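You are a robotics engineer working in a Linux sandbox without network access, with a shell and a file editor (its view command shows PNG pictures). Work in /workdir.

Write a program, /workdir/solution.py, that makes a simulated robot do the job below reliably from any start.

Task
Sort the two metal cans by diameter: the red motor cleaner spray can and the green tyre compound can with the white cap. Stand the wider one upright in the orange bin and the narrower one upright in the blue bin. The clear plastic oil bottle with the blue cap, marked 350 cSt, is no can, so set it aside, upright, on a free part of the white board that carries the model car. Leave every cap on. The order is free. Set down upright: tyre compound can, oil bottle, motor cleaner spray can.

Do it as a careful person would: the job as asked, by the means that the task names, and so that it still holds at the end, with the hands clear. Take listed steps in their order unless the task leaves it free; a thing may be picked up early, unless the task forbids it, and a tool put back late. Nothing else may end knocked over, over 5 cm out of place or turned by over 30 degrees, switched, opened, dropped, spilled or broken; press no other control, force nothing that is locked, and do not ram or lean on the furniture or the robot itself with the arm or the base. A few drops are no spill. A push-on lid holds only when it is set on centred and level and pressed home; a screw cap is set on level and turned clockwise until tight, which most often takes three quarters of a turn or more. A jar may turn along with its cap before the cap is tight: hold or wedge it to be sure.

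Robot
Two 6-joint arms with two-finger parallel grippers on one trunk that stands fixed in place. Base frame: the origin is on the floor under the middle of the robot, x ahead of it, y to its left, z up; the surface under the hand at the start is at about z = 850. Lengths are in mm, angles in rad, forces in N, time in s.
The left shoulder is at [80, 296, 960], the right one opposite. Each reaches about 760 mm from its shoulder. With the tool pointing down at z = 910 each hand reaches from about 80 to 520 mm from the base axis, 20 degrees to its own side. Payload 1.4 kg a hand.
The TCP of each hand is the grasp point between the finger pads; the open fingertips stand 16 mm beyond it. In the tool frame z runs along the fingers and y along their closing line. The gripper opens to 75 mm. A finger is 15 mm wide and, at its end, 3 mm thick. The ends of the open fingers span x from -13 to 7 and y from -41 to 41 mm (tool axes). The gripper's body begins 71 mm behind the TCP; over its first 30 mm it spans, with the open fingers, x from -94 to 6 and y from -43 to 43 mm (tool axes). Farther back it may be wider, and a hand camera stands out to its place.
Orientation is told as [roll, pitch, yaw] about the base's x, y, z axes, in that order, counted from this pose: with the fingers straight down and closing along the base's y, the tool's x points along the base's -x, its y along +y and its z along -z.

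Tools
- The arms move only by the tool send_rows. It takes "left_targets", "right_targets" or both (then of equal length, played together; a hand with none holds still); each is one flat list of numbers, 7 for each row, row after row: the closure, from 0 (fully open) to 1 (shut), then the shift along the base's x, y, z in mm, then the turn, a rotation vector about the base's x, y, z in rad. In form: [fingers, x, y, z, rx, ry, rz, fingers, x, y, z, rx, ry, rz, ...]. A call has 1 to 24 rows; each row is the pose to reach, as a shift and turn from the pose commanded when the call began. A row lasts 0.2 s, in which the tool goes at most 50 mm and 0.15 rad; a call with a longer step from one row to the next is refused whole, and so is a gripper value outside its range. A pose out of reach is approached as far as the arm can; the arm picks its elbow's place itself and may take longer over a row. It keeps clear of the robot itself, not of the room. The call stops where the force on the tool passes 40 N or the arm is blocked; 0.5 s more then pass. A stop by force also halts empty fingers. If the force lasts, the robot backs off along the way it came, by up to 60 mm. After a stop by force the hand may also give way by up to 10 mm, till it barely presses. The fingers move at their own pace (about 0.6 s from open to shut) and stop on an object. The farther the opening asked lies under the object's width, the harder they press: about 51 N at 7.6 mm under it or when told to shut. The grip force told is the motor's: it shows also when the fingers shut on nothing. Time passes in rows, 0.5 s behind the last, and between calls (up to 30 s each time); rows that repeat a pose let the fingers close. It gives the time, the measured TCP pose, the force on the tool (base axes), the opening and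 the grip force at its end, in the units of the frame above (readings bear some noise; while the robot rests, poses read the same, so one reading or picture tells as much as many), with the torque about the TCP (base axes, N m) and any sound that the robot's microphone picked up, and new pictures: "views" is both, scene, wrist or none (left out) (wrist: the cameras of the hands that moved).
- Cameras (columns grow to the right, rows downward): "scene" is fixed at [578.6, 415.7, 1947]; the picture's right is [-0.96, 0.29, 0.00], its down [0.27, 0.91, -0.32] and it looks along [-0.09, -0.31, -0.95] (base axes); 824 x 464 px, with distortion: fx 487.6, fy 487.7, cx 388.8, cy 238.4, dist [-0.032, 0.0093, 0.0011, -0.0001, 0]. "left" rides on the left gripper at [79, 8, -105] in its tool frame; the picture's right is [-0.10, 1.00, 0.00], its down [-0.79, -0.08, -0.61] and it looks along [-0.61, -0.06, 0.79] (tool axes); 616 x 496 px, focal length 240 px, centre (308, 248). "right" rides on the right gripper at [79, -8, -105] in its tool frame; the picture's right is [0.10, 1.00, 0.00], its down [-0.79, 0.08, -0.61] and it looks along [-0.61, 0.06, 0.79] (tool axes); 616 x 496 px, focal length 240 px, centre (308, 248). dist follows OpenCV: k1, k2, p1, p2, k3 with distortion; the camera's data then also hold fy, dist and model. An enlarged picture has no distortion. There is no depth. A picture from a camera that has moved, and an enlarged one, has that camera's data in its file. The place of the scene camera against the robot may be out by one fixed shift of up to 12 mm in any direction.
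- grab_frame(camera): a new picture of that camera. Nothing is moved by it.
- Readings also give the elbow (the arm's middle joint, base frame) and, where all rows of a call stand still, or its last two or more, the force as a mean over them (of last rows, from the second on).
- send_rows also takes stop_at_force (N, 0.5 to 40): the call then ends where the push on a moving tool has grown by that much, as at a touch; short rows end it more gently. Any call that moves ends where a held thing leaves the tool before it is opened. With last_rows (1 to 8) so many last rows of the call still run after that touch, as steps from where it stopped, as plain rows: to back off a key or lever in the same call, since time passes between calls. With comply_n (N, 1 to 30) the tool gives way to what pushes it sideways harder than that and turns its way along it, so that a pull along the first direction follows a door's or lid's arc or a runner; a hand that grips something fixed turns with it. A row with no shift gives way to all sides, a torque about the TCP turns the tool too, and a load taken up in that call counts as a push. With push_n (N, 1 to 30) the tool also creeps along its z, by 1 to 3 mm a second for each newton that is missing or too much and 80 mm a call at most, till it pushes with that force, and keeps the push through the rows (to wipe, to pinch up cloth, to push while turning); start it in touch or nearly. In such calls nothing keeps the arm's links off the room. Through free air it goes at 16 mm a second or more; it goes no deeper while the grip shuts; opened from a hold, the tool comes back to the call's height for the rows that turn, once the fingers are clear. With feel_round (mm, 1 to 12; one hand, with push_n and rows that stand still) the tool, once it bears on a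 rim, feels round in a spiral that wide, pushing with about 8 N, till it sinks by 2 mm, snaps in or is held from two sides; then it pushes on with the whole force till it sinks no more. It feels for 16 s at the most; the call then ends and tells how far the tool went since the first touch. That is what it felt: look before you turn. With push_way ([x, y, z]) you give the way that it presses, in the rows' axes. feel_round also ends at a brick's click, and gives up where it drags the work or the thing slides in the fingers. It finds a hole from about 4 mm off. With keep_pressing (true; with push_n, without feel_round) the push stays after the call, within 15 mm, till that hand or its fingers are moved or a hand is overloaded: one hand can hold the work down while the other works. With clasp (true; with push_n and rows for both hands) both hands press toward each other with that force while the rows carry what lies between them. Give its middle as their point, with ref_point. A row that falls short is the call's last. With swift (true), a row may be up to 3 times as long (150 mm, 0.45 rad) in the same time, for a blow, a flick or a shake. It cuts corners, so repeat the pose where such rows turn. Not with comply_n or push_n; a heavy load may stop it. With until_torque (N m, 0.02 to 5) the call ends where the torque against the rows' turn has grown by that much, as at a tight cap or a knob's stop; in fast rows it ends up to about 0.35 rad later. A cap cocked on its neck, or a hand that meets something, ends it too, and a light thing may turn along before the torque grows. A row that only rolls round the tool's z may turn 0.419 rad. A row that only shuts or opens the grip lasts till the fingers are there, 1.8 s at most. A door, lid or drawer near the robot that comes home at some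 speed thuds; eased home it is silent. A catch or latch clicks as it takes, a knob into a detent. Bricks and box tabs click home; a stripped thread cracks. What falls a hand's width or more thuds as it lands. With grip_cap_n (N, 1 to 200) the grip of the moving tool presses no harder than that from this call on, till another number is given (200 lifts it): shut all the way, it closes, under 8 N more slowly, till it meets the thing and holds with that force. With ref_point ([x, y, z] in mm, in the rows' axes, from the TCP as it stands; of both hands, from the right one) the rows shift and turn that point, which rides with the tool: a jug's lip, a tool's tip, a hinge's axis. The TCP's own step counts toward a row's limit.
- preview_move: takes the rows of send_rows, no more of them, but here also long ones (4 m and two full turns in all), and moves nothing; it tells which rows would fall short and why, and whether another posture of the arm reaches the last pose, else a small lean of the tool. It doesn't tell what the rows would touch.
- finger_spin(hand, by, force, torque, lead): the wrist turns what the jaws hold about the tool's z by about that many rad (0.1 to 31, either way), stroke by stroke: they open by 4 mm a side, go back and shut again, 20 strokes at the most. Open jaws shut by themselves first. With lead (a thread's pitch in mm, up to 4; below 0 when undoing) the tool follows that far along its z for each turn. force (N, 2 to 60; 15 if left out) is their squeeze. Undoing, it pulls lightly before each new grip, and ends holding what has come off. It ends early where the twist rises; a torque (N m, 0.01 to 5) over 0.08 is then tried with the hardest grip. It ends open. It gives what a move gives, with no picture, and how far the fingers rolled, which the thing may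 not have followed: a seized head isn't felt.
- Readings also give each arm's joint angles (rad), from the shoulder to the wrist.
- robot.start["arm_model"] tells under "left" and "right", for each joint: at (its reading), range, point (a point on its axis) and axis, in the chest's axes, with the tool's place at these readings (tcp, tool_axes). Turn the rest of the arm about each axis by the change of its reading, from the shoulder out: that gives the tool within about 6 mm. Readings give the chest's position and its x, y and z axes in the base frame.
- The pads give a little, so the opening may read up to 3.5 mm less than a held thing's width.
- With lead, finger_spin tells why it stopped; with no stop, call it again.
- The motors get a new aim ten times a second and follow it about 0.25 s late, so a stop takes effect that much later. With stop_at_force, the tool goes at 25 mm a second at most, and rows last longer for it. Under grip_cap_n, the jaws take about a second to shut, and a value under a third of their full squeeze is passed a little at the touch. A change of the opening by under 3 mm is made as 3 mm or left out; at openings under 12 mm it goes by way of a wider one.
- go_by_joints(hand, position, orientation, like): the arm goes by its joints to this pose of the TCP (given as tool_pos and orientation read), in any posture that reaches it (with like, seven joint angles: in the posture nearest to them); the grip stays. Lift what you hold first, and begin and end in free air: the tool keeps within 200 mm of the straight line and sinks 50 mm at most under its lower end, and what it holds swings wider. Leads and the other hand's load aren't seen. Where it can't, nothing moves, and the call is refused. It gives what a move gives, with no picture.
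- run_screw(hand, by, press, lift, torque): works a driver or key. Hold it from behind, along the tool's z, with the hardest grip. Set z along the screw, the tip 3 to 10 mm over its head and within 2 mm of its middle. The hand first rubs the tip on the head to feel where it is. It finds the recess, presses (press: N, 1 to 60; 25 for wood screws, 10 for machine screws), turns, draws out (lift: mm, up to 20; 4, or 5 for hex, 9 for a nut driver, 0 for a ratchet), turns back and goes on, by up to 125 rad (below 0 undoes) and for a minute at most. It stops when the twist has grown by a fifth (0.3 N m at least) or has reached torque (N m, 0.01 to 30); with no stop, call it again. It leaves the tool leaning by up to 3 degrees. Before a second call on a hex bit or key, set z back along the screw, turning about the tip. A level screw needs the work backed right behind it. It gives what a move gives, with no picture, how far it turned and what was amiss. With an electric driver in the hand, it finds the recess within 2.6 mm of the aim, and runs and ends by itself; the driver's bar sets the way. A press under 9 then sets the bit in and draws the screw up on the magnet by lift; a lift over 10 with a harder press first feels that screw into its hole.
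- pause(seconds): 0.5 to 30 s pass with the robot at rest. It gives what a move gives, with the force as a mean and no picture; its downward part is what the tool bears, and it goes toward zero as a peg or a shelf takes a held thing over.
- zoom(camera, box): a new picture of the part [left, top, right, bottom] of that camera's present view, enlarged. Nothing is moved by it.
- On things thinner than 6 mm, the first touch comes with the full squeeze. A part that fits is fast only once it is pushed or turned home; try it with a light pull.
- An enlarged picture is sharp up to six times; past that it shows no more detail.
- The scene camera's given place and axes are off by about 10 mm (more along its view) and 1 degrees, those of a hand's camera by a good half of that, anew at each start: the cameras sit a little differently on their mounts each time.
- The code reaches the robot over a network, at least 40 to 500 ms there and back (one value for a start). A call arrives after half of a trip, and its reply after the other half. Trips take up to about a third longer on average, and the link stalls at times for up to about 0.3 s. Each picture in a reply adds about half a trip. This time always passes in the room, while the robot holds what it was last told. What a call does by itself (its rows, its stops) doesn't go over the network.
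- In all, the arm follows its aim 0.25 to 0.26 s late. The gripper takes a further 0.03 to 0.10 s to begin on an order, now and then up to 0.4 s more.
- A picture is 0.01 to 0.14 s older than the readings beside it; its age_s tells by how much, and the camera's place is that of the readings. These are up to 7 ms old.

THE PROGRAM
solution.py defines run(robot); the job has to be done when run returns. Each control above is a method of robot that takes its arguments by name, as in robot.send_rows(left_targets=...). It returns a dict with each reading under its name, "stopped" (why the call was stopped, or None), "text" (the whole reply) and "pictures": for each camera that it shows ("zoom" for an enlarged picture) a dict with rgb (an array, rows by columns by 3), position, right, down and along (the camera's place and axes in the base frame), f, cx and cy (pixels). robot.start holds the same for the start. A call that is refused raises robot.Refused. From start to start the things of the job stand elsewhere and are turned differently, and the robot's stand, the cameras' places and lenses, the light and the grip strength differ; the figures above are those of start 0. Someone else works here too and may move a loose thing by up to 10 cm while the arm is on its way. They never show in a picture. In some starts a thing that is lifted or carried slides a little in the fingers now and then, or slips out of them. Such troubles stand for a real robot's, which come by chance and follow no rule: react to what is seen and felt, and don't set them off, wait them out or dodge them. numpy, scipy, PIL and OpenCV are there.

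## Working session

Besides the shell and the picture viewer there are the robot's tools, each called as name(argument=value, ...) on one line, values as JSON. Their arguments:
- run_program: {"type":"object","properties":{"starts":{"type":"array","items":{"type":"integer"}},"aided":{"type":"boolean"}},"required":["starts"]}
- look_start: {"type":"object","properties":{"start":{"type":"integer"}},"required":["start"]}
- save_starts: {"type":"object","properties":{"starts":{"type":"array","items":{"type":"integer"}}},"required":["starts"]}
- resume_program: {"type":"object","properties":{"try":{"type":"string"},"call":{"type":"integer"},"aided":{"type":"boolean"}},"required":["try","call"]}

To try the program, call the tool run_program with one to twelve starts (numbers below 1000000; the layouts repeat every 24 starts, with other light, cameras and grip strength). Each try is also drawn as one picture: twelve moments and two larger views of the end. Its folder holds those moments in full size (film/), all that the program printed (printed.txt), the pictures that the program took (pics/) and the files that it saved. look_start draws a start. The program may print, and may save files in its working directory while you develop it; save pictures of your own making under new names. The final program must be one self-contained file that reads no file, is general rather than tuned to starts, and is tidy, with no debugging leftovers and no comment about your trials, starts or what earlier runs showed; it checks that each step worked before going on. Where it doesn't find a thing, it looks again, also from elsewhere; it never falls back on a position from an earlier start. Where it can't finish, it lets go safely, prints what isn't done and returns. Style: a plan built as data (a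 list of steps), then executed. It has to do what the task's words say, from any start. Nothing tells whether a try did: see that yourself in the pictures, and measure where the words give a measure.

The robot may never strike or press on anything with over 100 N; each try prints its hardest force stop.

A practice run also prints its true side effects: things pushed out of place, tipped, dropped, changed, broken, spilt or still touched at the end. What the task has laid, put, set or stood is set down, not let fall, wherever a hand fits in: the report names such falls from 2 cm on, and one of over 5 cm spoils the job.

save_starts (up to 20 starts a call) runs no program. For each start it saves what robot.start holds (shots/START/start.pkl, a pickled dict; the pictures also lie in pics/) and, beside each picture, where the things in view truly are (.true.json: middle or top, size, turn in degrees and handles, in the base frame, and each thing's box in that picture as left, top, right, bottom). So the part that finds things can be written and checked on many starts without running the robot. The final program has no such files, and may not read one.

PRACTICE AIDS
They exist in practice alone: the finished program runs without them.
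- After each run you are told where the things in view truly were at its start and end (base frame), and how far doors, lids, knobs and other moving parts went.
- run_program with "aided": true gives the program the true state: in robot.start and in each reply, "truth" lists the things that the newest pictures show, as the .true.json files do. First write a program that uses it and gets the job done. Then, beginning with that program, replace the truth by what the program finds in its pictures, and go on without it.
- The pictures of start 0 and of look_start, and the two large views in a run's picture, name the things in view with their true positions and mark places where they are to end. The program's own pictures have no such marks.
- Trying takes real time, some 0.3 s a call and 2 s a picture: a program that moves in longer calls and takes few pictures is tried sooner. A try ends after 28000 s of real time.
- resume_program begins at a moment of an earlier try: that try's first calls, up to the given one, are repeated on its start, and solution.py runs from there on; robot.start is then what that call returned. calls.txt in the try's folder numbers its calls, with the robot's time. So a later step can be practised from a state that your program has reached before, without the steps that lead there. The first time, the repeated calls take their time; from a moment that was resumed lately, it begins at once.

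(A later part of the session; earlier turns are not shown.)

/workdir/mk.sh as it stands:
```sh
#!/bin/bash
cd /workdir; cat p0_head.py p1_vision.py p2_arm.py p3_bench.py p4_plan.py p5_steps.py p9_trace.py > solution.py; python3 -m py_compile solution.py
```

```bash
cd /workdir && cat p5_steps.py
```

```text
# ---------------------------------------------------------------- the steps

MOST_ATTEMPTS = 9
MOST_SETBACKS = 40
LEAST_HOLD = 11.0


class Worker:
    """The robot at the bench. Each public method is a step, which raises a Setback if it did not work."""

    def __init__(self, robot):
        readings = dict(robot.start)
        self.hands = {side: Hand(robot, side, readings) for side in SIDE}
        self.bench = Bench(robot)
        self.hand, self.move, self.origin = None, None, None

    def _travel(self, hand, goal, must=False):
        """Go to a pose by a clear way or, if the hand must get there, by the best there is."""
        path, clear = self.bench.room(without=hand.load).route(hand.side, hand.pose, goal, hand.balls())
        trace("route", [p.pos for p in path], clear)
        if not clear and not must:
            raise Setback(f"there is no clear way for the {hand.side} hand")
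        hand.follow(path, step=22 if hand.load else 35)

    def _sight(self, thing, limit, view=None, faint=False):
        """Find a thing with the hand's camera within a limit of its place, and correct the hand's pose by it."""
        hand, shape = self.hand, thing.shape
        view = view or hand.view()
        focus = self.move.target.pos if hand.load else thing.middle
        behind_others = self.bench.hidden_in(view, thing, hand.load)

        def hidden(points):
            far = np.linalg.norm(points - focus, axis=-1) > 190
            return far | hand.hides(view.camera.pos, points) | behind_others(points)

        boxy = isinstance(shape, Box)
        window = 110 if thing in self.bench.bins and limit > 20 else 1.5 * limit
        lean = 0.01 if not boxy and shape.seen_end_on(thing.pose, view.camera.pos) else 0.04
        slack = [8, 8, 8, lean, lean, lean if boxy or not thing.standing else 0.015]
        points = thing.pose.pos + grid([-window, -window, -16], [window, window, 16], 4)
        found = []
        for guess in [thing.pose] + search(view, shape, points, thing.pose.rot, 4 if boxy else 3, 2, hidden):
            seen, score = fit(view, shape, guess, slack, hidden, prior=thing.pose, pivot=hand.pose.apply(WRIST))
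            found.append((seen, score, np.linalg.norm((seen.apply(thing.pose.inverse().apply(focus)) - focus)[:2])))
        seen, score, offset = max(found, key=lambda result: result[1] - 0.1 * result[2] / window)
        trace("sight", thing, seen, score, view, hand, offset)
        if score < (WEAK_FIT if faint or not thing.standing else GOOD_FIT) or offset > limit:
            return False
        hand.trust(seen, thing.pose)
        thing.sighted = True
        return True

    def _check_load(self):
        hand, view = self.hand, self.hand.view()
        behind_others = self.bench.hidden_in(view, hand.load)
        hand.check_load(view, lambda points: behind_others(points) | hand.behind_palm(view.camera.pos, points))
        return view

    def _line_up(self, height):
        """Hold the load just over its target; tells whether the goal is still seen there."""
        hand, goal = self.hand, self.move.goal
        above = self.move.target.shifted(height * UP)
        for _ in range(3):
            hand.move(above @ hand.held.inverse(), step=15, tolerance=6)
            view = self._check_load()
            if goal and not self._sight(goal, 12, view, faint=True):
                return False
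            trace("miss", height, hand.load_pose.pos - above.pos)
            if np.linalg.norm((hand.load_pose.pos - above.pos)[:2]) < 5:
                break
        return True

    def _lower(self, target, goal=None):
        """Let the load down until it bears on something; gives how far above the target that is."""
        hand = self.hand
        height = hand.load_pose.pos[2] - target.pos[2]
        for _ in range(8):
            rows = 11 if height > 45 else 6 + int(max(height, 0) / 3)
            change = hand.change_to(target.shifted(height * UP) @ hand.held.inverse()) * (height > 12)
            sunk = hand.sink(rows, change)
            view = self._check_load()
            if goal and height - sunk > 12:
                self._sight(goal, 8, view, faint=True)
            height = hand.load_pose.pos[2] - target.pos[2]
            trace("touch", rows, sunk, hand.load_pose.pos - target.pos)
            if sunk < 2.5:
                break
        return height

    def _let_go(self, target):
        hand, item = self.hand, self.hand.load
        item.pose = Pose(np.r_[hand.load_pose.pos[:2], target.pos[2]], target.rot)
        hand.load = None
        hand.set_gap(release_opening(item))

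    def unfold(self):
        """Raise the hands straight out from among the things and turn them forward."""
        for side, hand in self.hands.items():
            start = hand.pose
            hand.move(Pose(np.r_[start.pos[:2] - [6, 0], max(start.pos[2], TABLE + 135)], start.rot), tolerance=25)
            raised = Pose(np.r_[start.pos[:2] - [15, 0], 1090], aim(bearing(side, start.pos), 0.7))
            hand.move(within_reach(side, raised))

    def retire(self):
        """Take the hands to the sides, out of the scene camera's view."""
        for hand in self.hands.values():
            if not hand.resting:
                self._travel(hand, rest_pose(hand.side), must=True)

    def calibrate(self):
        for hand in self.hands.values():
            hand.calibrate()

    def survey(self):
        """Find everything; look again for what is missing, then with each hand's camera."""
        bench = self.bench
        bench.survey()
        if bench.missing():
            bench.survey()
        for side, self.hand in self.hands.items():
            if not bench.missing():
                break
            self._travel(self.hand, Pose(np.array([250.0, 230.0 * SIDE[side], 1060.0]), aim(0, 0.4)))
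            any(self._sight(thing, 35) for thing in bench.items + bench.bins if thing.pose)
            view = self.hand.view()
            for thing in bench.missing():
                bench.find(thing, view)
            self.retire()
        bench.map_surroundings()
        bench.assign_goals()

    def approach(self, item):
        """Choose the hand and the grip, and go to where its camera has the container in view."""
        item.attempts += 1
        self.move = plan_move(self.bench, item) if item.pose and item.goal.pose else None
        if self.move is None:
            if item.pose and not item.standing:
                item.missed_at.append(item.pose.pos)
            raise Setback(f"there is no clear way to take the {item.name}")
        trace("move", self.move)
        item.failed_ways.append(self.move.grasp.axis)
        self.hand = hand = self.hands[self.move.side]
        hand.closure = 1 - jaw_opening(item) / OPEN
        self._travel(hand, backed(self.move.grasp, LOOK_OUT))
        if not self._sight(item, 28 if item.attempts == 1 else 40):
            item.missed_at.append(item.pose.pos)
            item.diameter = 0.0
            raise Setback(f"the {item.name} is not where it was")

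    def grasp(self, item):
        """Close in by stages, looking at each, and grip. From close by it may show too little; then the grip tells."""
        hand = self.hand
        for distance in (85, 50, 25, 0):
            target = backed(self.move.grasp, distance)
            for _ in range(3):
                hand.move(target, step=15, tolerance=6 + distance / 15)
                if not self._sight(item, 10) and distance > (0 if item.standing else 50):
                    raise Setback(f"the {item.name} is not where it was")
                miss = target.inverse().apply(hand.pose.pos)
                trace("miss", distance, miss)
                if abs(miss[1]) < 2 + distance / 20 and np.linalg.norm(miss) < 4.5 + distance / 8:
                    break
        hand.set_gap(0)
        if abs(hand.gap + 1.5 - 2 * item.shape.radius) > 6:
            raise Setback(f"the fingers closed to {hand.gap:.0f} mm, not on the {item.name}")
        hand.take(item)
        self.origin, item.set_down = item.pose, False

    def lift(self, item):
        hand = self.hand
        level = tipping(item.pose.axis, UP) if item.standing else np.eye(3)
        hand.move(Pose(item.pose.pos + 25 * UP, level @ item.pose.rot) @ hand.held.inverse(), step=12)
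        hand.move(within_reach(hand.side, hand.pose.shifted((CARRY_HEIGHT - hand.load_pose.pos[2]) * UP)), step=20)
        self._check_load()
        trace("hold", hand.hold)
        if item.standing and hand.hold < LEAST_HOLD:
            raise Setback(f"the {item.name} has slid too far in the fingers to be carried")

    def carry(self, item):
        """Bring the load over its place, following the goal if that has been moved."""
        hand, bench, move = self.hand, self.bench, self.move
        for attempt in range(4):
            room = bench.room(without=item, floor=move.floor)
            _, found = plan_target(hand.side, item, hand.held, destinations(hand.side, bench, item), room)
            if found is None:
                raise Setback(f"there is no clear way to set the {item.name} down")
            move.target, move.goal = found
            if move.goal is None:
                self._travel(hand, hover(hand.side, move.target, hand.held))
                self._line_up(45)
                return
            self._travel(hand, viewpoint(hand, move, room))
            on_board = move.goal is bench.board
            if self._sight(move.goal, 55 if attempt else 40 if on_board else 25, self._check_load()):
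                if self._line_up(25 if on_board else 62) or attempt >= 2:
                    return
                hand.move(hover(hand.side, move.target, hand.held), step=15)
            elif not on_board:
                bench.take_overview()
                bench.find(move.goal)
                if move.goal.pose is None:
                    break
        raise Setback(f"the {item.goal.name} is not where it was")

    def set_down(self, item):
        move = self.move
        if self._lower(move.target, move.goal) > (21 if move.goal else 30):
            raise Setback(f"the {item.name} met something above its place")
        self._let_go(move.target)
        item.set_down, item.failed_ways = move.goal is not None, []

    def withdraw(self):
        """Draw the open fingers straight back from what they held, and upward if something stands behind."""
        hand, self.hand = self.hand, None
        if hand and not hand.resting:
            start, room = hand.pose, self.bench.room(without=self.move and self.move.item)
            ways = [[backed(start, first), within_reach(hand.side, backed(start, back).shifted(rise * UP))]
                    for first, back, rise in ((35, 100, 0), (35, 60, 60), (15, 15, 100))]
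            gaps = [room.clearance(hand.side, [start] + way, hand.balls()) for way in ways]
            first, second = ways[np.argmax(np.minimum(gaps, 10))]
            hand.move(first, step=10, tolerance=20)
            hand.move(second, step=20, tolerance=20)

    def confirm(self, item):
        if self.move.goal and not self.bench.in_place(item):
            raise Setback(f"the {item.name} does not stand in its place")

    def put_back(self):
        """Set a load down where it came from or, should that have failed, where it is; open the hand."""
        hand = self.hand
        if hand and hand.load:
            self._check_load()
            target, self.origin, load = self.origin, None, hand.load_pose
            if target is None:
                target = Pose(np.r_[load.pos[:2], self.bench.support(load.pos)], load.rot)
            elif np.linalg.norm((load.pos - target.pos)[:2]) > 25:
                self._travel(hand, hover(hand.side, target, hand.held), must=True)
            self._lower(target)
            self._let_go(target)
        elif hand and hand.closure == 1:
            hand.set_gap(min(hand.gap + 25, OPEN))


# ---------------------------------------------------------------- the plan

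OPENING = [("unfold",), ("retire",), ("calibrate",), ("survey",)]
RECOVERY = [("put_back",), ("withdraw",), ("retire",), ("survey",)]


def steps_for(item):
    return [("approach", item), ("grasp", item), ("lift", item), ("carry", item), ("set_down", item),
            ("withdraw",), ("retire",), ("survey",), ("confirm", item)]


def build_plan(bench):
    """The steps that remain: first for the containers that stand, then for any that has fallen over."""
    waiting = [item for item in bench.items if item.pose and item.goal.pose and item.attempts < MOST_ATTEMPTS
               and not (item.set_down and bench.in_place(item))]
    order = choose_order(bench, [item for item in waiting if item.standing])
    order += [item for item in waiting if not item.standing]
    return [step for item in order for step in steps_for(item)]


def run(robot):
    worker = Worker(robot)
    plan, setbacks = OPENING, 0
    while plan and setbacks < MOST_SETBACKS:
        try:
            for action, *arguments in plan:
                trace("step", action, *[item.name for item in arguments])
                getattr(worker, action)(*arguments)
            plan = build_plan(worker.bench)
        except (Setback, robot.Refused) as setback:
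            print(f"Setback: {setback}.")
            trace("SETBACK", setback)
            plan, setbacks = RECOVERY if worker.bench.overview else OPENING, setbacks + 1
    for item in worker.bench.items:
        if worker.bench.in_place(item):
            print(f"Done: the {item.name} ({item.diameter:.0f} mm across) stands in its place, the {item.goal.name}.")
        else:
            print(f"NOT done: the {item.name} does not stand in its place.")
```

```bash
cd /workdir && sed -n 265,363p p2_arm.py; sed -n 1,60p p3_bench.py; cat p9_trace.py; cat summ.py
```

```text
            raise Setback(f"the {self.side} hand fell {miss:.0f} mm short")

    def follow(self, path, step=35.0):
        for waypoint in path:
            change = self.change_to(waypoint)
            if np.linalg.norm(change[:3]) > 6 or np.linalg.norm(change[3:]) > 0.04:
                self.move(waypoint, step)

    def sink(self, rows, change=np.zeros(6)):
        """Creep down until the load bears on something, making a small change of pose; gives how far it sank."""
        height = self.pose.pos[2]
        shares = np.minimum(np.arange(1, rows + 1) / 4, 1)
        self.send(np.outer(shares, change), push_n=2, push_way=[0, 0, -1])
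        return height - self.pose.pos[2]

    def set_gap(self, gap):
        self.closure = float(np.clip(1 - gap / OPEN, 0, 1))
        self.send(np.zeros((4, 6)))

    def view(self):
        reply = self.robot.grab_frame(camera=self.side)
        return View(reply["pictures"][self.side], self.pose @ self.mount @ self.read().inverse())

    def calibrate(self):
        """Find how the camera really sits on the hand from where it sees the open fingers."""
        tries = []
        start = self.robot.start
        for reply, tool in ((self.robot.grab_frame(camera=self.side), self.read()), (start, self.read(start))):
            view = View(reply["pictures"][self.side])
            guess, = search(view, FINGERS, tool.pos + grid([-18] * 3, [18] * 3, 3), tool.rot, 2)
            seen, score = fit(view, FINGERS, guess, [8] * 3 + [0.01] * 3, prior=tool, reaches=(4, 3, 2, 1.5))
            tries.append((score, seen.inverse() @ tool))
        score, mount = max(tries, key=lambda found: found[0])
        trace("mount", self.side, [t[0] for t in tries], [t[1].pos for t in tries])
        self.mount = mount if score > SURE_FIT else Pose(np.zeros(3))

    def behind_palm(self, eye, points):
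        tool = self.pose.inverse()
        start, ends = tool.apply(eye), tool.apply(points)
        share = (start[0] - FINGER_EDGE) / np.maximum(start[0] - ends[..., 0], 1e-6)
        return (share < 1) & (start[2] + share * (ends[..., 2] - start[2]) < 6 - PALM)

    def hides(self, eye, points):
        """Which points lie behind the palm, the fingers or the load, seen from the eye."""
        tool = self.pose.inverse()
        start, ends = tool.apply(eye), tool.apply(points)
        hidden = self.behind_palm(eye, points)
        if self.load:
            hidden |= self.load.hides(eye, points, self.load_pose)
        for y in np.outer([-1, 1], [self.gap / 2 + 2, self.gap / 2 + 8]).ravel():
            share = (y - start[1]) / (ends[..., 1] - start[1] + 1e-6)
            x, z = (start[i] + share * (ends[..., i] - start[i]) for i in (0, 2))
            hidden |= (share > 0) & (share < 1) & (z < 19) & (x < 10) & (x > z - 35)
        return hidden

    def trust(self, seen, actual):
        """Correct the hand's pose so that something seen at one pose comes to lie at its actual one."""
        self.error = self.read().inverse() @ actual @ seen.inverse() @ self.pose

    def take(self, item):
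        """Note how a container sits in the shut fingers, and what its wall looks like from the hand."""
        self.load, self.held = item, self.pose.inverse() @ item.pose
        pose, view = self.pose @ centred(self.held), self.view()
        wall = item.shape.wall(pose.inverse().apply(view.camera.pos))
        points = pose.apply(wall)
        self.wall = wall[(view.contains(view.project(points)) & ~self.behind_palm(view.camera.pos, points)).all(1)]
        self.pattern, = patterns(view, self.wall, pose.pos[None], pose.rot[None])

    def check_load(self, view, hidden):
        """See how far the load has slid, by its edges and its print.

        A swing between the fingers shows poorly, so it needs a far better match.
        """
        def best(near, shifts, swings):
            found = []
            for lean in turn(np.outer(swings, closing)):
                positions = tool.pos + (near.pos - tool.pos + shifts @ axes) @ lean.T
                rotations = np.tile(lean @ near.rot, (len(shifts), 1, 1))
                scores = (match(view, shape, positions, rotations, 2.5, hidden)
                          + patterns(view, self.wall, positions, rotations) @ self.pattern) / 2
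                scores -= angle_between(rotations[0, :, 2], expected.axis)
                found.append((scores.max(), Pose(positions[scores.argmax()], rotations[0])))
            return max(found, key=lambda result: result[0])

        shape, tool = self.load.shape, self.pose
        expected = tool @ centred(self.held)
        if shape.seen_end_on(expected, view.camera.pos):
            return
        closing, overhang = tool.rot[:, 1], shape.height - self.held.inverse().pos[2]
        axes = np.array([np.cross(closing, expected.axis), closing, expected.axis])
        _, guess = best(expected, grid([-24, -2, -overhang - 15], [24, 2, 12], 3), np.linspace(-0.4, 0.4, 5))
        score, guess = best(guess, grid([-3, -2, -2], [3, 2, 2], 1), np.linspace(-0.1, 0.1, 5))
        seen, _ = fit(view, shape, guess, [0.7, 4, 0.7, 0.06, 0.005, 0.005], hidden, pivot=tool.pos,
                      reaches=(3, 2, 1.5), axes=axes)
        trace("load", self.load, seen, score, view, self)
        if score > GOOD_FIT and not shape.seen_end_on(seen, view.camera.pos):
            self.held = tool.inverse() @ Pose(seen.pos, tipping(expected.axis, seen.axis) @ expected.rot)


# ---------------------------------------------------------------- the bench

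WORK_AREA = ([285, -660, TABLE], [740, 660, TABLE])
BARE_AREA = ([300, -640, TABLE], [530, 640, TABLE])
BOARD_AREA = ([620, -450, TABLE], [950, 450, TABLE])
BIN_FLOOR = 3.0
HAND_CAMERA_RANGE = 520.0
PATCH = 230.0
STAY_BONUS, CAP_BONUS = 0.12, 0.15
LYING_PENALTY, LEANING_PENALTY, MISS_PENALTY = 0.05, 0.15, 0.08
TURNS = about_z(np.arange(32) * np.pi / 16)
SMALL_THINGS_TOP = TABLE + 48
CAR_TOP = TABLE + 85


def upright(pose):
    return angle_between(pose.axis, UP) < 0.25


@dataclass(eq=False)
class Thing:
    name: str
    shape: object
    colour: int
    grip_heights: tuple = ()
    pose: Pose = None
    last_seen: Pose = None
    diameter: float = 0.0
    goal: "Thing" = None
    sighted: bool = False
    missed_at: list = field(default_factory=list)
    failed_ways: list = field(default_factory=list)
    set_down: bool = False
    attempts: int = 0

    @property
    def standing(self):
        return upright(self.pose)

    @property
    def middle(self):
        return self.pose.apply(self.shape.height / 2 * UP)

    def covers(self, point, inset=0.0):
        """Whether a point is within a box's outline."""
        return bool(self.pose and (np.abs(self.pose.inverse().apply(point)[:2]) < self.shape.half - inset).all())

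    def pillars(self, pose=None):
        """The room that it takes up, as upright pillars (x, y, radius, top)."""
        pose, shape = pose or self.pose, self.shape
        if isinstance(shape, Box):
            points = pose.apply(shape.rows[shape.rows[:, 2] == shape.height, :3])[:, :2]
            return np.unique(np.column_stack([points, np.tile([1, TABLE + shape.height], (len(points), 1))]), axis=0)
        points = pose.apply(np.outer(np.linspace(0, shape.height, 9), UP))
        top = points[:, 2].max() + shape.radius * np.hypot(*pose.axis[:2])
        return np.column_stack([points[:, :2], np.tile([shape.radius, top], (9, 1))])

    def hides(self, eye, points, pose=None):
        """Which points it hides from the eye."""
        pose, shape = pose or self.pose, self.shape


_log = open("trace.txt", "w", buffering=1)
_n = [0]
_true = {}
np.set_printoptions(precision=2, suppress=True, linewidth=200)


def _draw(view, shape, pose, name):
    im = cv2.resize(view.data["rgb"][..., ::-1], None, fx=1.5, fy=1.5)
    P, _, _, seen = (x[0] for x in placed_edges(view, shape, pose.pos[None], pose.rot[None]))
    for q in (view.project(P[seen]) + 0.5) * 1.5:
        cv2.circle(im, (int(q[0]), int(q[1])), 1, (0, 255, 0), -1)
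    _n[0] += 1
    cv2.imwrite(f"fit{_n[0]:03d}_{name}.jpg", im)
    return _n[0]


def trace(kind, *a):
    r1 = lambda x: np.round(x, 1)
    if kind == "send":
        h, r = a
        extra = [l for l in r["text"].split("\n") if "sound" in l.lower() or "heard" in l.lower()]
        a = (h.side[0], r["time"], r1(h.pose.pos), "F", r[h.side + "_force"], "gap", h.gap, r[h.side + "_gripper_force"], r["stopped"] or "", *extra)
    elif kind == "sight":
        t, seen, sc, view, h, off = a
        n = _draw(view, t.shape, seen, "sight")
        e = h.read().inverse() @ t.pose @ seen.inverse() @ h.pose
        a = (n, t.name[:10], "off", round(float(off)), r1(seen.pos - t.pose.pos), r1(np.degrees(turn_between(t.pose.rot, seen.rot))), "score", round(float(sc), 2), "err", r1(e.pos), r1(np.degrees(turn_between(np.eye(3), e.rot))))
    elif kind == "load":
        t, seen, sc, view, h = a
        n = _draw(view, t.shape, seen, "load")
        e = h.pose @ h.held
        a = (n, t.name[:10], "slid", r1(seen.pos - e.pos), r1(np.degrees(turn_between(e.rot, seen.rot))), "score", round(float(sc), 2))
    elif kind == "move":
        m = a[0]
        a = (m.side, "pitch", round(float(angle_between(m.grasp.axis, -UP)), 2), "grasp", r1(m.grasp.pos), "swing", round(float(np.arctan2(m.grasp.axis[1], m.grasp.axis[0]) - bearing(m.side, m.grasp.pos)), 2), "target", r1(m.target.pos), "cost", round(float(m.cost), 1), m.goal and m.goal.name, m.floor)
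    elif kind == "short":
        if a[1] < 10:
            return
    elif kind == "route":
        a = [np.round(p) for p in a[0]] + ["" if a[1] else "NOT CLEAR"]
    elif kind == "truth":
        ch = []
        for t in a[0].get("truth") or []:
            if t["name"] in ("parts bin", "motor cleaner can", "tyre compound can", "damper oil bottle", "measuring cup", "set-up board"):
                c = np.array(t["centre"], float); k = t["name"]
                if k == "parts bin":
                    near = [q for q in _true if q.startswith("bin") and np.linalg.norm(_true[q] - c) < 125]
                    k = near[0] if near else "bin%d" % c[1]
                if k not in _true or np.linalg.norm(_true[k] - c) > 8:
                    ch.append((k[:9], c.round().tolist(), t.get("yaw"), t.get("tilt")))
                    _true[k] = c
        if not ch:
            return
        a = ch
    elif kind == "mount":
        a = (a[0], np.round(a[1], 2), r1(a[2][0]), r1(a[2][1]))
    elif kind == "spots":
        a = (np.round(a[0].reshape(-1, 3)[:4, :2]).tolist(),)
    print(kind, *[round(float(x), 2) if isinstance(x, (float, np.floating)) else x for x in a], file=_log)


class _Proxy:
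    def __init__(self, robot):
        self._r, self.start, self.Refused, self._k = robot, robot.start, robot.Refused, 0
        self._f = open("truth.jsonl", "w", buffering=1)

    def __getattr__(self, name):
        def call(**kw):
            import json
            r = getattr(self._r, name)(**kw)
            self._k += 1
            if r.get("truth"):
                keep = ("parts bin", "motor cleaner can", "tyre compound can", "damper oil bottle", "measuring cup", "set-up board")
                print(json.dumps([self._k, [t for t in r["truth"] if t["name"] in keep]]), file=self._f)
                trace("truth", r)
            return r
        return call


_run = run


def run(robot):
    _run(_Proxy(robot))
import sys,glob,re
for d in sorted(glob.glob('runs/%s_start*'%sys.argv[1]),key=lambda d:int(d.split('start')[1])):
    try: L=open(d+'/trace.txt').read().split('\n')
    except: print(d,'no trace'); continue
    ins=[l for l in L if l.startswith('inspect')]; ns=sum(l=='step survey' for l in L)
    si=[(l.split()[1],l.split()[2][:4],int(re.search(r'off (\d+)',l)[1]),float(re.search(r'score (\S+)',l)[1])) for l in L if l.startswith('sight')]
    lo=[(l.split()[1],float(l.split()[-1])) for l in L if l.startswith('load') and float(l.split()[-1])<0.4]
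    F=max([sum(float(x)**2 for x in re.search(r'F \[(.*?)\]',l)[1].split(','))**.5 for l in L if l.startswith('send')]+[0])
    sb=[l[8:60] for l in L if l.startswith('SETBACK')]
    mv=[(re.search(r'cost (\S+)',l)[1]) for l in L if l.startswith('move')]
    dr=[l[:28] for l in L if l.startswith("DROP")]; sb=dr+sb
    print(d[5:],'surveys',ns,'extra',len(ins)-6*ns,'Fmax %.0f'%F,'cost',','.join(mv),'| sight',' '.join('%s:%s:%d:%.2f'%x for x in si if x[2]>22 or x[3]<0.36),'| load',' '.join('%s:%.2f'%x for x in lo),sb or '')
```

```bash
cd /workdir && ./mk.sh && echo built
```

```text
built
```

run_program(starts=[98,74,95,70,111,122,135,142,143,112], aided=true)

```text
start 98: the program ran to its end; ended at 257 s after 178 calls; force stops 0; side effects: none; picture: runs/029_start98/film.png
truly, at the start (base frame, mm): tyre compound can middle [527.0, -80.0, 897.0], turned -90.0 degrees; parts bin middle [345.0, -77.0, 875.0], turned 155.0 degrees; damper oil bottle middle [527.0, 60.0, 905.0], turned 129.0 degrees; set-up board middle [808.0, 100.0, 860.0], turned -90.0 degrees; motor cleaner can middle [516.0, 145.0, 939.0], turned 8.0 degrees; parts bin middle [350.0, 278.0, 875.0], turned 164.0 degrees; measuring cup middle [380.0, 120.0, 879.0], turned -90.0 degrees; spray button middle [516.0, 145.0, 1037.0], slid to -0.0 (shut 0.0, open 3.0); cleaning swab middle [715.0, 352.0, 855.0], turned -22.0 degrees; oil bottle cap middle [527.0, 60.0, 955.0], turned 129.0 degrees; dauber cap middle [526.0, -80.0, 907.0], turned -90.0 degrees; rear axle middle [649.0, 92.0, 904.0], turned to 0.0 degrees (shut 0.0, open 360.0); battery pack middle [650.0, 520.0, 862.0], turned -83.0 degrees; spur gear middle [660.0, -254.0, 859.0], turned -90.0 degrees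; dusting brush middle [638.0, -394.0, 858.0], turned -20.0 degrees; parts tray middle [660.0, -230.0, 863.0], turned -90.0 degrees
truly, at the end (base frame, mm): tyre compound can middle [350.0, -77.0, 899.0], turned -117.0 degrees; parts bin middle [347.0, -76.0, 875.0], turned 155.0 degrees; damper oil bottle middle [648.0, 208.0, 922.0], turned 130.0 degrees; set-up board middle [808.0, 100.0, 860.0], turned -90.0 degrees; motor cleaner can middle [364.0, 277.0, 943.0], turned 27.0 degrees; parts bin middle [360.0, 277.0, 875.0], turned 164.0 degrees; spray button middle [364.0, 277.0, 1041.0], slid to -0.0 (shut 0.0, open 3.0)
truly, parts that move: spray button slides from 0 (shut) to 3 (open) mm: -0 at the start, -0 to -0 on the way, -0 at the end; rear axle turns from 0 (shut) to 360 (open) degrees: 0 at the start, 0 to 0 on the way, 0 at the end; wheel hub turns from 0 (shut) to 360 (open) degrees: 0 at the start, 0 to 0 on the way, 0 at the end; pinion gear turns from 0 (shut) to 360 (open) degrees: -0 at the start, -0 to -0 on the way, -0 at the end
Done: the tyre compound can (54 mm across) stands in its place, the blue bin.
Done: the motor cleaner spray can (66 mm across) stands in its place, the orange bin.
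Done: the oil bottle (37 mm across) stands in its place, the white board.

start 74: the program ran to its end; ended at 242 s after 176 calls; force stops 0; side effects: none; picture: runs/029_start74/film.png
truly, at the start (base frame, mm): tyre compound can middle [527.0, -80.0, 897.0], turned -90.0 degrees; parts bin middle [345.0, -77.0, 875.0], turned 155.0 degrees; damper oil bottle middle [527.0, 60.0, 905.0], turned 129.0 degrees; set-up board middle [808.0, 100.0, 860.0], turned -90.0 degrees; motor cleaner can middle [516.0, 145.0, 939.0], turned 8.0 degrees; parts bin middle [350.0, 278.0, 875.0], turned 164.0 degrees; measuring cup middle [380.0, 120.0, 879.0], turned -90.0 degrees; spray button middle [516.0, 145.0, 1037.0], slid to -0.0 (shut 0.0, open 3.0); cleaning swab middle [715.0, 352.0, 855.0], turned -22.0 degrees; dauber cap middle [526.0, -80.0, 907.0], turned -90.0 degrees; oil bottle cap middle [527.0, 60.0, 955.0], turned 129.0 degrees; rear axle middle [649.0, 92.0, 904.0], turned to 0.0 degrees (shut 0.0, open 360.0); battery pack middle [650.0, 520.0, 862.0], turned -83.0 degrees; spur gear middle [660.0, -254.0, 859.0], turned -90.0 degrees; dusting brush middle [638.0, -394.0, 858.0], turned -20.0 degrees; parts tray middle [660.0, -230.0, 863.0], turned -90.0 degrees
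truly, at the end (base frame, mm): tyre compound can middle [348.0, -77.0, 899.0], turned -127.0 degrees; parts bin middle [346.0, -76.0, 875.0], turned 155.0 degrees; damper oil bottle middle [650.0, 199.0, 922.0], turned 121.0 degrees; set-up board middle [808.0, 100.0, 860.0], turned -90.0 degrees; motor cleaner can middle [362.0, 277.0, 943.0], turned 31.0 degrees; parts bin middle [360.0, 277.0, 875.0], turned 164.0 degrees; spray button middle [362.0, 277.0, 1041.0], slid to -0.0 (shut 0.0, open 3.0)
truly, parts that move: spray button slides from 0 (shut) to 3 (open) mm: -0 at the start, -0 to -0 on the way, -0 at the end; rear axle turns from 0 (shut) to 360 (open) degrees: 0 at the start, 0 to 0 on the way, 0 at the end; wheel hub turns from 0 (shut) to 360 (open) degrees: 0 at the start, 0 to 0 on the way, 0 at the end; pinion gear turns from 0 (shut) to 360 (open) degrees: -0 at the start, -0 to -0 on the way, -0 at the end
Done: the tyre compound can (54 mm across) stands in its place, the blue bin.
Done: the motor cleaner spray can (66 mm across) stands in its place, the orange bin.
Done: the oil bottle (38 mm across) stands in its place, the white board.

start 95: the program ran to its end; ended at 248 s after 174 calls; force stops 0; side effects: none; picture: runs/029_start95/film.png
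truly, at the start (base frame, mm): tyre compound can middle [527.0, -80.0, 897.0], turned -90.0 degrees; parts bin middle [422.0, -130.0, 875.0], turned -174.0 degrees; damper oil bottle middle [470.0, -18.0, 905.0], turned 5.0 degrees; set-up board middle [808.0, 100.0, 860.0], turned -90.0 degrees; motor cleaner can middle [515.0, 240.0, 939.0], turned -90.0 degrees; parts bin middle [353.0, 246.0, 875.0], turned 75.0 degrees; measuring cup middle [380.0, 120.0, 879.0], turned -90.0 degrees; dauber cap middle [526.0, -80.0, 907.0], turned -90.0 degrees; spray button middle [515.0, 240.0, 1037.0], slid to -0.0 (shut 0.0, open 3.0); spur gear middle [660.0, -254.0, 859.0], turned -90.0 degrees; parts tray middle [660.0, -230.0, 863.0], turned -90.0 degrees; spur gear middle [660.0, -204.0, 859.0], turned -90.0 degrees; oil bottle cap middle [470.0, -18.0, 955.0], turned 5.0 degrees; rear axle middle [649.0, 92.0, 904.0], turned to 0.0 degrees (shut 0.0, open 360.0); sponge middle [750.0, -500.0, 869.0]; battery pack middle [650.0, 520.0, 862.0], turned -83.0 degrees
truly, at the end (base frame, mm): tyre compound can middle [428.0, -128.0, 899.0], turned -100.0 degrees; parts bin middle [425.0, -128.0, 875.0], turned -174.0 degrees; damper oil bottle middle [644.0, 206.0, 922.0], turned 72.0 degrees; set-up board middle [808.0, 100.0, 860.0], turned -90.0 degrees; motor cleaner can middle [362.0, 244.0, 943.0], turned -90.0 degrees; parts bin middle [360.0, 245.0, 875.0], turned 74.0 degrees; spray button middle [362.0, 244.0, 1041.0], slid to -0.0 (shut 0.0, open 3.0)
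truly, parts that move: spray button slides from 0 (shut) to 3 (open) mm: -0 at the start, -0 to -0 on the way, -0 at the end; rear axle turns from 0 (shut) to 360 (open) degrees: 0 at the start, 0 to 0 on the way, 0 at the end; wheel hub turns from 0 (shut) to 360 (open) degrees: 0 at the start, 0 to 0 on the way, 0 at the end; pinion gear turns from 0 (shut) to 360 (open) degrees: -0 at the start, -0 to -0 on the way, -0 at the end; lap timer reset key slides from 0 (shut) to 1 (open) mm: -0 at the start, -0 to -0 on the way, -0 at the end; lap timer start key slides from 0 (shut) to 1 (open) mm: -0 at the start, -0 to -0 on the way, -0 at the end
Done: the tyre compound can (54 mm across) stands in its place, the blue bin.
Done: the motor cleaner spray can (66 mm across) stands in its place, the orange bin.
Done: the oil bottle (38 mm across) stands in its place, the white board.

start 70: the program ran to its end; ended at 242 s after 172 calls; force stops 0; side effects: none; picture: runs/029_start70/film.png
truly, at the start (base frame, mm): tyre compound can middle [527.0, -80.0, 897.0], turned -90.0 degrees; parts bin middle [349.0, -70.0, 875.0], turned 53.0 degrees; damper oil bottle middle [510.0, 207.0, 905.0], turned -47.0 degrees; set-up board middle [808.0, 100.0, 860.0], turned -90.0 degrees; motor cleaner can middle [514.0, 288.0, 939.0], turned 85.0 degrees; parts bin middle [376.0, 267.0, 875.0], turned -48.0 degrees; spray button middle [514.0, 288.0, 1037.0], slid to -0.0 (shut 0.0, open 3.0); oil bottle cap middle [510.0, 207.0, 955.0], turned -47.0 degrees; dauber cap middle [526.0, -80.0, 907.0], turned -90.0 degrees; spur gear middle [660.0, -254.0, 859.0], turned -90.0 degrees; dusting brush middle [638.0, -394.0, 858.0], turned -20.0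 degrees; parts tray middle [660.0, -230.0, 863.0], turned -90.0 degrees; spur gear middle [660.0, -204.0, 859.0], turned -90.0 degrees; measuring cup middle [380.0, 120.0, 879.0], turned -90.0 degrees; battery pack middle [650.0, 520.0, 862.0], turned -83.0 degrees; battery pack middle [718.0, 475.0, 862.0], turned -86.0 degrees
truly, at the end (base frame, mm): tyre compound can middle [355.0, -62.0, 899.0], turned -81.0 degrees; parts bin middle [352.0, -68.0, 875.0], turned 53.0 degrees; damper oil bottle middle [654.0, 193.0, 922.0], turned 8.0 degrees; set-up board middle [808.0, 100.0, 860.0], turned -90.0 degrees; motor cleaner can middle [390.0, 263.0, 943.0], turned 51.0 degrees; parts bin middle [386.0, 266.0, 875.0], turned -49.0 degrees; spray button middle [390.0, 263.0, 1041.0], slid to -0.0 (shut 0.0, open 3.0)
truly, parts that move: spray button slides from 0 (shut) to 3 (open) mm: -0 at the start, -0 to -0 on the way, -0 at the end; wheel hub turns from 0 (shut) to 360 (open) degrees: 0 at the start, 0 to 0 on the way, 0 at the end; pinion gear turns from 0 (shut) to 360 (open) degrees: -0 at the start, -0 to -0 on the way, -0 at the end; rear axle turns from 0 (shut) to 360 (open) degrees: 0 at the start, 0 to 0 on the way, 0 at the end; lap timer reset key slides from 0 (shut) to 1 (open) mm: -0 at the start, -0 to -0 on the way, -0 at the end
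Done: the tyre compound can (54 mm across) stands in its place, the blue bin.
Done: the motor cleaner spray can (66 mm across) stands in its place, the orange bin.
Done: the oil bottle (39 mm across) stands in its place, the white board.

start 111: the program ran to its end; ended at 248 s after 169 calls; force stops 0; side effects: none; picture: runs/029_start111/film.png
truly, at the start (base frame, mm): tyre compound can middle [527.0, -280.0, 897.0], turned -90.0 degrees; parts bin middle [360.0, -208.0, 875.0], turned 3.0 degrees; damper oil bottle middle [499.0, -213.0, 905.0], turned 81.0 degrees; set-up board middle [808.0, -100.0, 860.0], turned -90.0 degrees; motor cleaner can middle [516.0, -14.0, 939.0], turned 81.0 degrees; parts bin middle [339.0, 164.0, 875.0], turned 77.0 degrees; dauber cap middle [526.0, -280.0, 907.0], turned -90.0 degrees; oil bottle cap middle [499.0, -213.0, 955.0], turned 81.0 degrees; battery pack middle [650.0, 320.0, 862.0], turned -83.0 degrees; spur gear middle [660.0, -404.0, 859.0], turned -90.0 degrees; parts tray middle [660.0, -430.0, 863.0], turned -90.0 degrees; spur gear middle [660.0, -454.0, 859.0], turned -90.0 degrees; lap timer reset key middle [658.0, 477.0, 866.0], slid to -0.0 (shut 0.0, open 1.0); battery pack middle [718.0, 275.0, 862.0], turned -86.0 degrees; dusting brush middle [638.0, -594.0, 858.0], turned -20.0 degrees; measuring cup middle [380.0, -80.0, 879.0], turned -90.0 degrees
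truly, at the end (base frame, mm): tyre compound can middle [365.0, -208.0, 899.0], turned -66.0 degrees; parts bin middle [363.0, -207.0, 875.0], turned 3.0 degrees; damper oil bottle middle [658.0, -197.0, 922.0], turned 136.0 degrees; set-up board middle [808.0, -100.0, 860.0], turned -90.0 degrees; motor cleaner can middle [346.0, 161.0, 943.0], turned 91.0 degrees; parts bin middle [342.0, 162.0, 875.0], turned 77.0 degrees; spray button middle [346.0, 161.0, 1041.0], slid to -0.0 (shut 0.0, open 3.0); dauber cap middle [365.0, -208.0, 909.0], turned -66.0 degrees
truly, parts that move: lap timer reset key slides from 0 (shut) to 1 (open) mm: -0 at the start, -0 to -0 on the way, -0 at the end; spray button slides from 0 (shut) to 3 (open) mm: -0 at the start, -0 to -0 on the way, -0 at the end; wheel hub turns from 0 (shut) to 360 (open) degrees: 0 at the start, 0 to 0 on the way, 0 at the end; rear axle turns from 0 (shut) to 360 (open) degrees: 0 at the start, 0 to 0 on the way, 0 at the end; pinion gear turns from 0 (shut) to 360 (open) degrees: -0 at the start, -0 to -0 on the way, -0 at the end
Done: the tyre compound can (52 mm across) stands in its place, the blue bin.
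Done: the motor cleaner spray can (66 mm across) stands in its place, the orange bin.
Done: the oil bottle (38 mm across) stands in its place, the white board.

start 122: the program ran to its end; ended at 252 s after 170 calls; force stops 0; side effects: none; picture: runs/029_start122/film.png
truly, at the start (base frame, mm): tyre compound can middle [527.0, -80.0, 897.0], turned -90.0 degrees; parts bin middle [345.0, -77.0, 875.0], turned 155.0 degrees; damper oil bottle middle [527.0, 60.0, 905.0], turned 129.0 degrees; set-up board middle [808.0, 100.0, 860.0], turned -90.0 degrees; motor cleaner can middle [516.0, 145.0, 939.0], turned 8.0 degrees; parts bin middle [350.0, 278.0, 875.0], turned 164.0 degrees; measuring cup middle [380.0, 120.0, 879.0], turned -90.0 degrees; spray button middle [516.0, 145.0, 1037.0], slid to -0.0 (shut 0.0, open 3.0); cleaning swab middle [715.0, 352.0, 855.0], turned -22.0 degrees; oil bottle cap middle [527.0, 60.0, 955.0], turned 129.0 degrees; dauber cap middle [526.0, -80.0, 907.0], turned -90.0 degrees; rear axle middle [649.0, 92.0, 904.0], turned to 0.0 degrees (shut 0.0, open 360.0); battery pack middle [650.0, 520.0, 862.0], turned -83.0 degrees; spur gear middle [660.0, -254.0, 859.0], turned -90.0 degrees; dusting brush middle [638.0, -394.0, 858.0], turned -20.0 degrees; parts tray middle [660.0, -230.0, 863.0], turned -90.0 degrees
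truly, at the end (base frame, mm): tyre compound can middle [351.0, -76.0, 899.0], turned -121.0 degrees; parts bin middle [347.0, -76.0, 875.0], turned 155.0 degrees; damper oil bottle middle [654.0, 207.0, 922.0], turned 134.0 degrees; set-up board middle [808.0, 100.0, 860.0], turned -90.0 degrees; motor cleaner can middle [357.0, 277.0, 943.0], turned 31.0 degrees; parts bin middle [354.0, 278.0, 875.0], turned 164.0 degrees; spray button middle [357.0, 277.0, 1041.0], slid to -0.0 (shut 0.0, open 3.0)
truly, parts that move: spray button slides from 0 (shut) to 3 (open) mm: -0 at the start, -0 to -0 on the way, -0 at the end; rear axle turns from 0 (shut) to 360 (open) degrees: 0 at the start, 0 to 0 on the way, 0 at the end; wheel hub turns from 0 (shut) to 360 (open) degrees: 0 at the start, 0 to 0 on the way, 0 at the end; pinion gear turns from 0 (shut) to 360 (open) degrees: -0 at the start, -0 to -0 on the way, -0 at the end
Done: the tyre compound can (54 mm across) stands in its place, the blue bin.
Done: the motor cleaner spray can (66 mm across) stands in its place, the orange bin.
Done: the oil bottle (37 mm across) stands in its place, the white board.

start 135: the program ran to its end; ended at 234 s after 165 calls; force stops 0; side effects: none; picture: runs/029_start135/film.png
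truly, at the start (base frame, mm): tyre compound can middle [527.0, -280.0, 897.0], turned -90.0 degrees; parts bin middle [360.0, -208.0, 875.0], turned 3.0 degrees; damper oil bottle middle [499.0, -213.0, 905.0], turned 81.0 degrees; set-up board middle [808.0, -100.0, 860.0], turned -90.0 degrees; motor cleaner can middle [516.0, -14.0, 939.0], turned 81.0 degrees; parts bin middle [339.0, 164.0, 875.0], turned 77.0 degrees; dauber cap middle [526.0, -280.0, 907.0], turned -90.0 degrees; oil bottle cap middle [499.0, -213.0, 955.0], turned 81.0 degrees; battery pack middle [650.0, 320.0, 862.0], turned -83.0 degrees; spur gear middle [660.0, -404.0, 859.0], turned -90.0 degrees; parts tray middle [660.0, -430.0, 863.0], turned -90.0 degrees; spur gear middle [660.0, -454.0, 859.0], turned -90.0 degrees; lap timer reset key middle [658.0, 477.0, 866.0], slid to -0.0 (shut 0.0, open 1.0); battery pack middle [718.0, 275.0, 862.0], turned -86.0 degrees; measuring cup middle [380.0, -80.0, 879.0], turned -90.0 degrees; lap timer start key middle [658.0, 503.0, 866.0], slid to -0.0 (shut 0.0, open 1.0)
truly, at the end (base frame, mm): tyre compound can middle [370.0, -205.0, 899.0], turned -100.0 degrees; parts bin middle [366.0, -206.0, 875.0], turned 3.0 degrees; damper oil bottle middle [650.0, -207.0, 922.0], turned 137.0 degrees; set-up board middle [808.0, -100.0, 860.0], turned -90.0 degrees; motor cleaner can middle [343.0, 175.0, 943.0], turned 103.0 degrees; parts bin middle [343.0, 171.0, 875.0], turned 76.0 degrees; spray button middle [343.0, 175.0, 1041.0], slid to -0.0 (shut 0.0, open 3.0); dauber cap middle [370.0, -205.0, 909.0], turned -100.0 degrees
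truly, parts that move: lap timer reset key slides from 0 (shut) to 1 (open) mm: -0 at the start, -0 to -0 on the way, -0 at the end; lap timer start key slides from 0 (shut) to 1 (open) mm: -0 at the start, -0 to -0 on the way, -0 at the end; spray button slides from 0 (shut) to 3 (open) mm: -0 at the start, -0 to -0 on the way, -0 at the end; wheel hub turns from 0 (shut) to 360 (open) degrees: 0 at the start, 0 to 0 on the way, 0 at the end; rear axle turns from 0 (shut) to 360 (open) degrees: 0 at the start, 0 to 0 on the way, 0 at the end; pinion gear turns from 0 (shut) to 360 (open) degrees: -0 at the start, -0 to -0 on the way, -0 at the end
Done: the tyre compound can (52 mm across) stands in its place, the blue bin.
Done: the motor cleaner spray can (66 mm across) stands in its place, the orange bin.
Done: the oil bottle (37 mm across) stands in its place, the white board.

start 142: the program ran to its end; ended at 250 s after 178 calls; force stops 0; side effects: none; picture: runs/029_start142/film.png
truly, at the start (base frame, mm): tyre compound can middle [527.0, -80.0, 897.0], turned -90.0 degrees; parts bin middle [349.0, -70.0, 875.0], turned 53.0 degrees; damper oil bottle middle [510.0, 207.0, 905.0], turned -47.0 degrees; set-up board middle [808.0, 100.0, 860.0], turned -90.0 degrees; motor cleaner can middle [514.0, 288.0, 939.0], turned 85.0 degrees; parts bin middle [376.0, 267.0, 875.0], turned -48.0 degrees; spray button middle [514.0, 288.0, 1037.0], slid to -0.0 (shut 0.0, open 3.0); oil bottle cap middle [510.0, 207.0, 955.0], turned -47.0 degrees; dauber cap middle [526.0, -80.0, 907.0], turned -90.0 degrees; spur gear middle [660.0, -254.0, 859.0], turned -90.0 degrees; parts tray middle [660.0, -230.0, 863.0], turned -90.0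 degrees; spur gear middle [660.0, -204.0, 859.0], turned -90.0 degrees; measuring cup middle [380.0, 120.0, 879.0], turned -90.0 degrees; battery pack middle [650.0, 520.0, 862.0], turned -83.0 degrees; battery pack middle [718.0, 475.0, 862.0], turned -86.0 degrees; cleaning swab middle [715.0, 352.0, 855.0], turned -22.0 degrees
truly, at the end (base frame, mm): tyre compound can middle [356.0, -63.0, 899.0], turned -83.0 degrees; parts bin middle [353.0, -67.0, 875.0], turned 52.0 degrees; damper oil bottle middle [647.0, 201.0, 922.0], turned -139.0 degrees; set-up board middle [808.0, 100.0, 860.0], turned -90.0 degrees; motor cleaner can middle [388.0, 264.0, 943.0], turned 63.0 degrees; parts bin middle [389.0, 265.0, 875.0], turned -48.0 degrees; spray button middle [388.0, 264.0, 1041.0], slid to -0.0 (shut 0.0, open 3.0)
truly, parts that move: spray button slides from 0 (shut) to 3 (open) mm: -0 at the start, -0 to -0 on the way, -0 at the end; wheel hub turns from 0 (shut) to 360 (open) degrees: 0 at the start, 0 to 0 on the way, 0 at the end; pinion gear turns from 0 (shut) to 360 (open) degrees: -0 at the start, -0 to -0 on the way, -0 at the end; rear axle turns from 0 (shut) to 360 (open) degrees: 0 at the start, 0 to 0 on the way, 0 at the end
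Done: the tyre compound can (54 mm across) stands in its place, the blue bin.
Done: the motor cleaner spray can (66 mm across) stands in its place, the orange bin.
Done: the oil bottle (37 mm across) stands in its place, the white board.

start 143: the program ran to its end; ended at 311 s after 176 calls; force stops 0; side effects: none; picture: runs/029_start143/film.png
truly, at the start (base frame, mm): tyre compound can middle [527.0, -80.0, 897.0], turned -90.0 degrees; parts bin middle [422.0, -130.0, 875.0], turned -174.0 degrees; damper oil bottle middle [470.0, -18.0, 905.0], turned 5.0 degrees; set-up board middle [808.0, 100.0, 860.0], turned -90.0 degrees; motor cleaner can middle [515.0, 240.0, 939.0], turned -90.0 degrees; parts bin middle [353.0, 246.0, 875.0], turned 75.0 degrees; measuring cup middle [380.0, 120.0, 879.0], turned -90.0 degrees; dauber cap middle [526.0, -80.0, 907.0], turned -90.0 degrees; spray button middle [515.0, 240.0, 1037.0], slid to -0.0 (shut 0.0, open 3.0); spur gear middle [660.0, -254.0, 859.0], turned -90.0 degrees; dusting brush middle [638.0, -394.0, 858.0], turned -20.0 degrees; parts tray middle [660.0, -230.0, 863.0], turned -90.0 degrees; spur gear middle [660.0, -204.0, 859.0], turned -90.0 degrees; oil bottle cap middle [470.0, -18.0, 955.0], turned 5.0 degrees; rear axle middle [649.0, 92.0, 904.0], turned to 0.0 degrees (shut 0.0, open 360.0); sponge middle [750.0, -500.0, 869.0]
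truly, at the end (base frame, mm): tyre compound can middle [430.0, -133.0, 899.0], turned -100.0 degrees; parts bin middle [427.0, -133.0, 875.0], turned -176.0 degrees; damper oil bottle middle [646.0, 204.0, 922.0], turned -5.0 degrees; set-up board middle [808.0, 100.0, 860.0], turned -90.0 degrees; motor cleaner can middle [367.0, 242.0, 943.0], turned -91.0 degrees; parts bin middle [361.0, 244.0, 875.0], turned 74.0 degrees; spray button middle [367.0, 242.0, 1041.0], slid to -0.0 (shut 0.0, open 3.0)
truly, parts that move: spray button slides from 0 (shut) to 3 (open) mm: -0 at the start, -0 to -0 on the way, -0 at the end; rear axle turns from 0 (shut) to 360 (open) degrees: 0 at the start, 0 to 0 on the way, 0 at the end; wheel hub turns from 0 (shut) to 360 (open) degrees: 0 at the start, 0 to 0 on the way, 0 at the end; pinion gear turns from 0 (shut) to 360 (open) degrees: -0 at the start, -0 to -0 on the way, -0 at the end
Done: the tyre compound can (54 mm across) stands in its place, the blue bin.
Done: the motor cleaner spray can (66 mm across) stands in its place, the orange bin.
Done: the oil bottle (37 mm across) stands in its place, the white board.

start 112: the program ran to its end; ended at 228 s after 189 calls; force stops 0; side effects: none; picture: runs/029_start112/film.png
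truly, at the start (base frame, mm): tyre compound can middle [527.0, -280.0, 897.0], turned -90.0 degrees; parts bin middle [344.0, -276.0, 875.0], turned -49.0 degrees; damper oil bottle middle [413.0, -142.0, 905.0], turned 2.0 degrees; set-up board middle [808.0, -100.0, 860.0], turned -90.0 degrees; motor cleaner can middle [494.0, 2.0, 939.0], turned -169.0 degrees; parts bin middle [380.0, 142.0, 875.0], turned 154.0 degrees; battery pack middle [650.0, 320.0, 862.0], turned -83.0 degrees; battery pack middle [718.0, 275.0, 862.0], turned -86.0 degrees; pocket lap timer middle [670.0, 490.0, 859.0], turned -90.0 degrees; tools drawer middle [481.0, -700.0, 652.0], slid to 0.0 (shut 0.0, open 380.0); spray button middle [494.0, 2.0, 1037.0], slid to -0.0 (shut 0.0, open 3.0); cleaning swab middle [715.0, 152.0, 855.0], turned -22.0 degrees; dusting brush middle [638.0, -594.0, 858.0], turned -20.0 degrees; measuring cup middle [380.0, -80.0, 879.0], turned -90.0 degrees; dauber cap middle [526.0, -280.0, 907.0], turned -90.0 degrees; spur gear middle [660.0, -454.0, 859.0], turned -90.0 degrees
truly, at the end (base frame, mm): tyre compound can middle [348.0, -277.0, 899.0], turned -125.0 degrees; parts bin middle [345.0, -276.0, 875.0], turned -49.0 degrees; damper oil bottle middle [651.0, -201.0, 922.0], turned -16.0 degrees; set-up board middle [808.0, -100.0, 860.0], turned -90.0 degrees; motor cleaner can middle [389.0, 139.0, 943.0], turned -157.0 degrees; parts bin middle [386.0, 139.0, 875.0], turned 153.0 degrees; dauber cap middle [348.0, -277.0, 909.0], turned -125.0 degrees
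truly, parts that move: tools drawer slides from 0 (shut) to 380 (open) mm: 0 at the start, 0 to 0 on the way, 0 at the end; spray button slides from 0 (shut) to 3 (open) mm: -0 at the start, -0 to -0 on the way, -0 at the end; wheel hub turns from 0 (shut) to 360 (open) degrees: 0 at the start, 0 to 0 on the way, 0 at the end; rear axle turns from 0 (shut) to 360 (open) degrees: 0 at the start, 0 to 0 on the way, 0 at the end; pinion gear turns from 0 (shut) to 360 (open) degrees: -0 at the start, -0 to -0 on the way, -0 at the end
Done: the tyre compound can (52 mm across) stands in its place, the blue bin.
Done: the motor cleaner spray can (67 mm across) stands in its place, the orange bin.
Done: the oil bottle (37 mm across) stands in its place, the white board.
```

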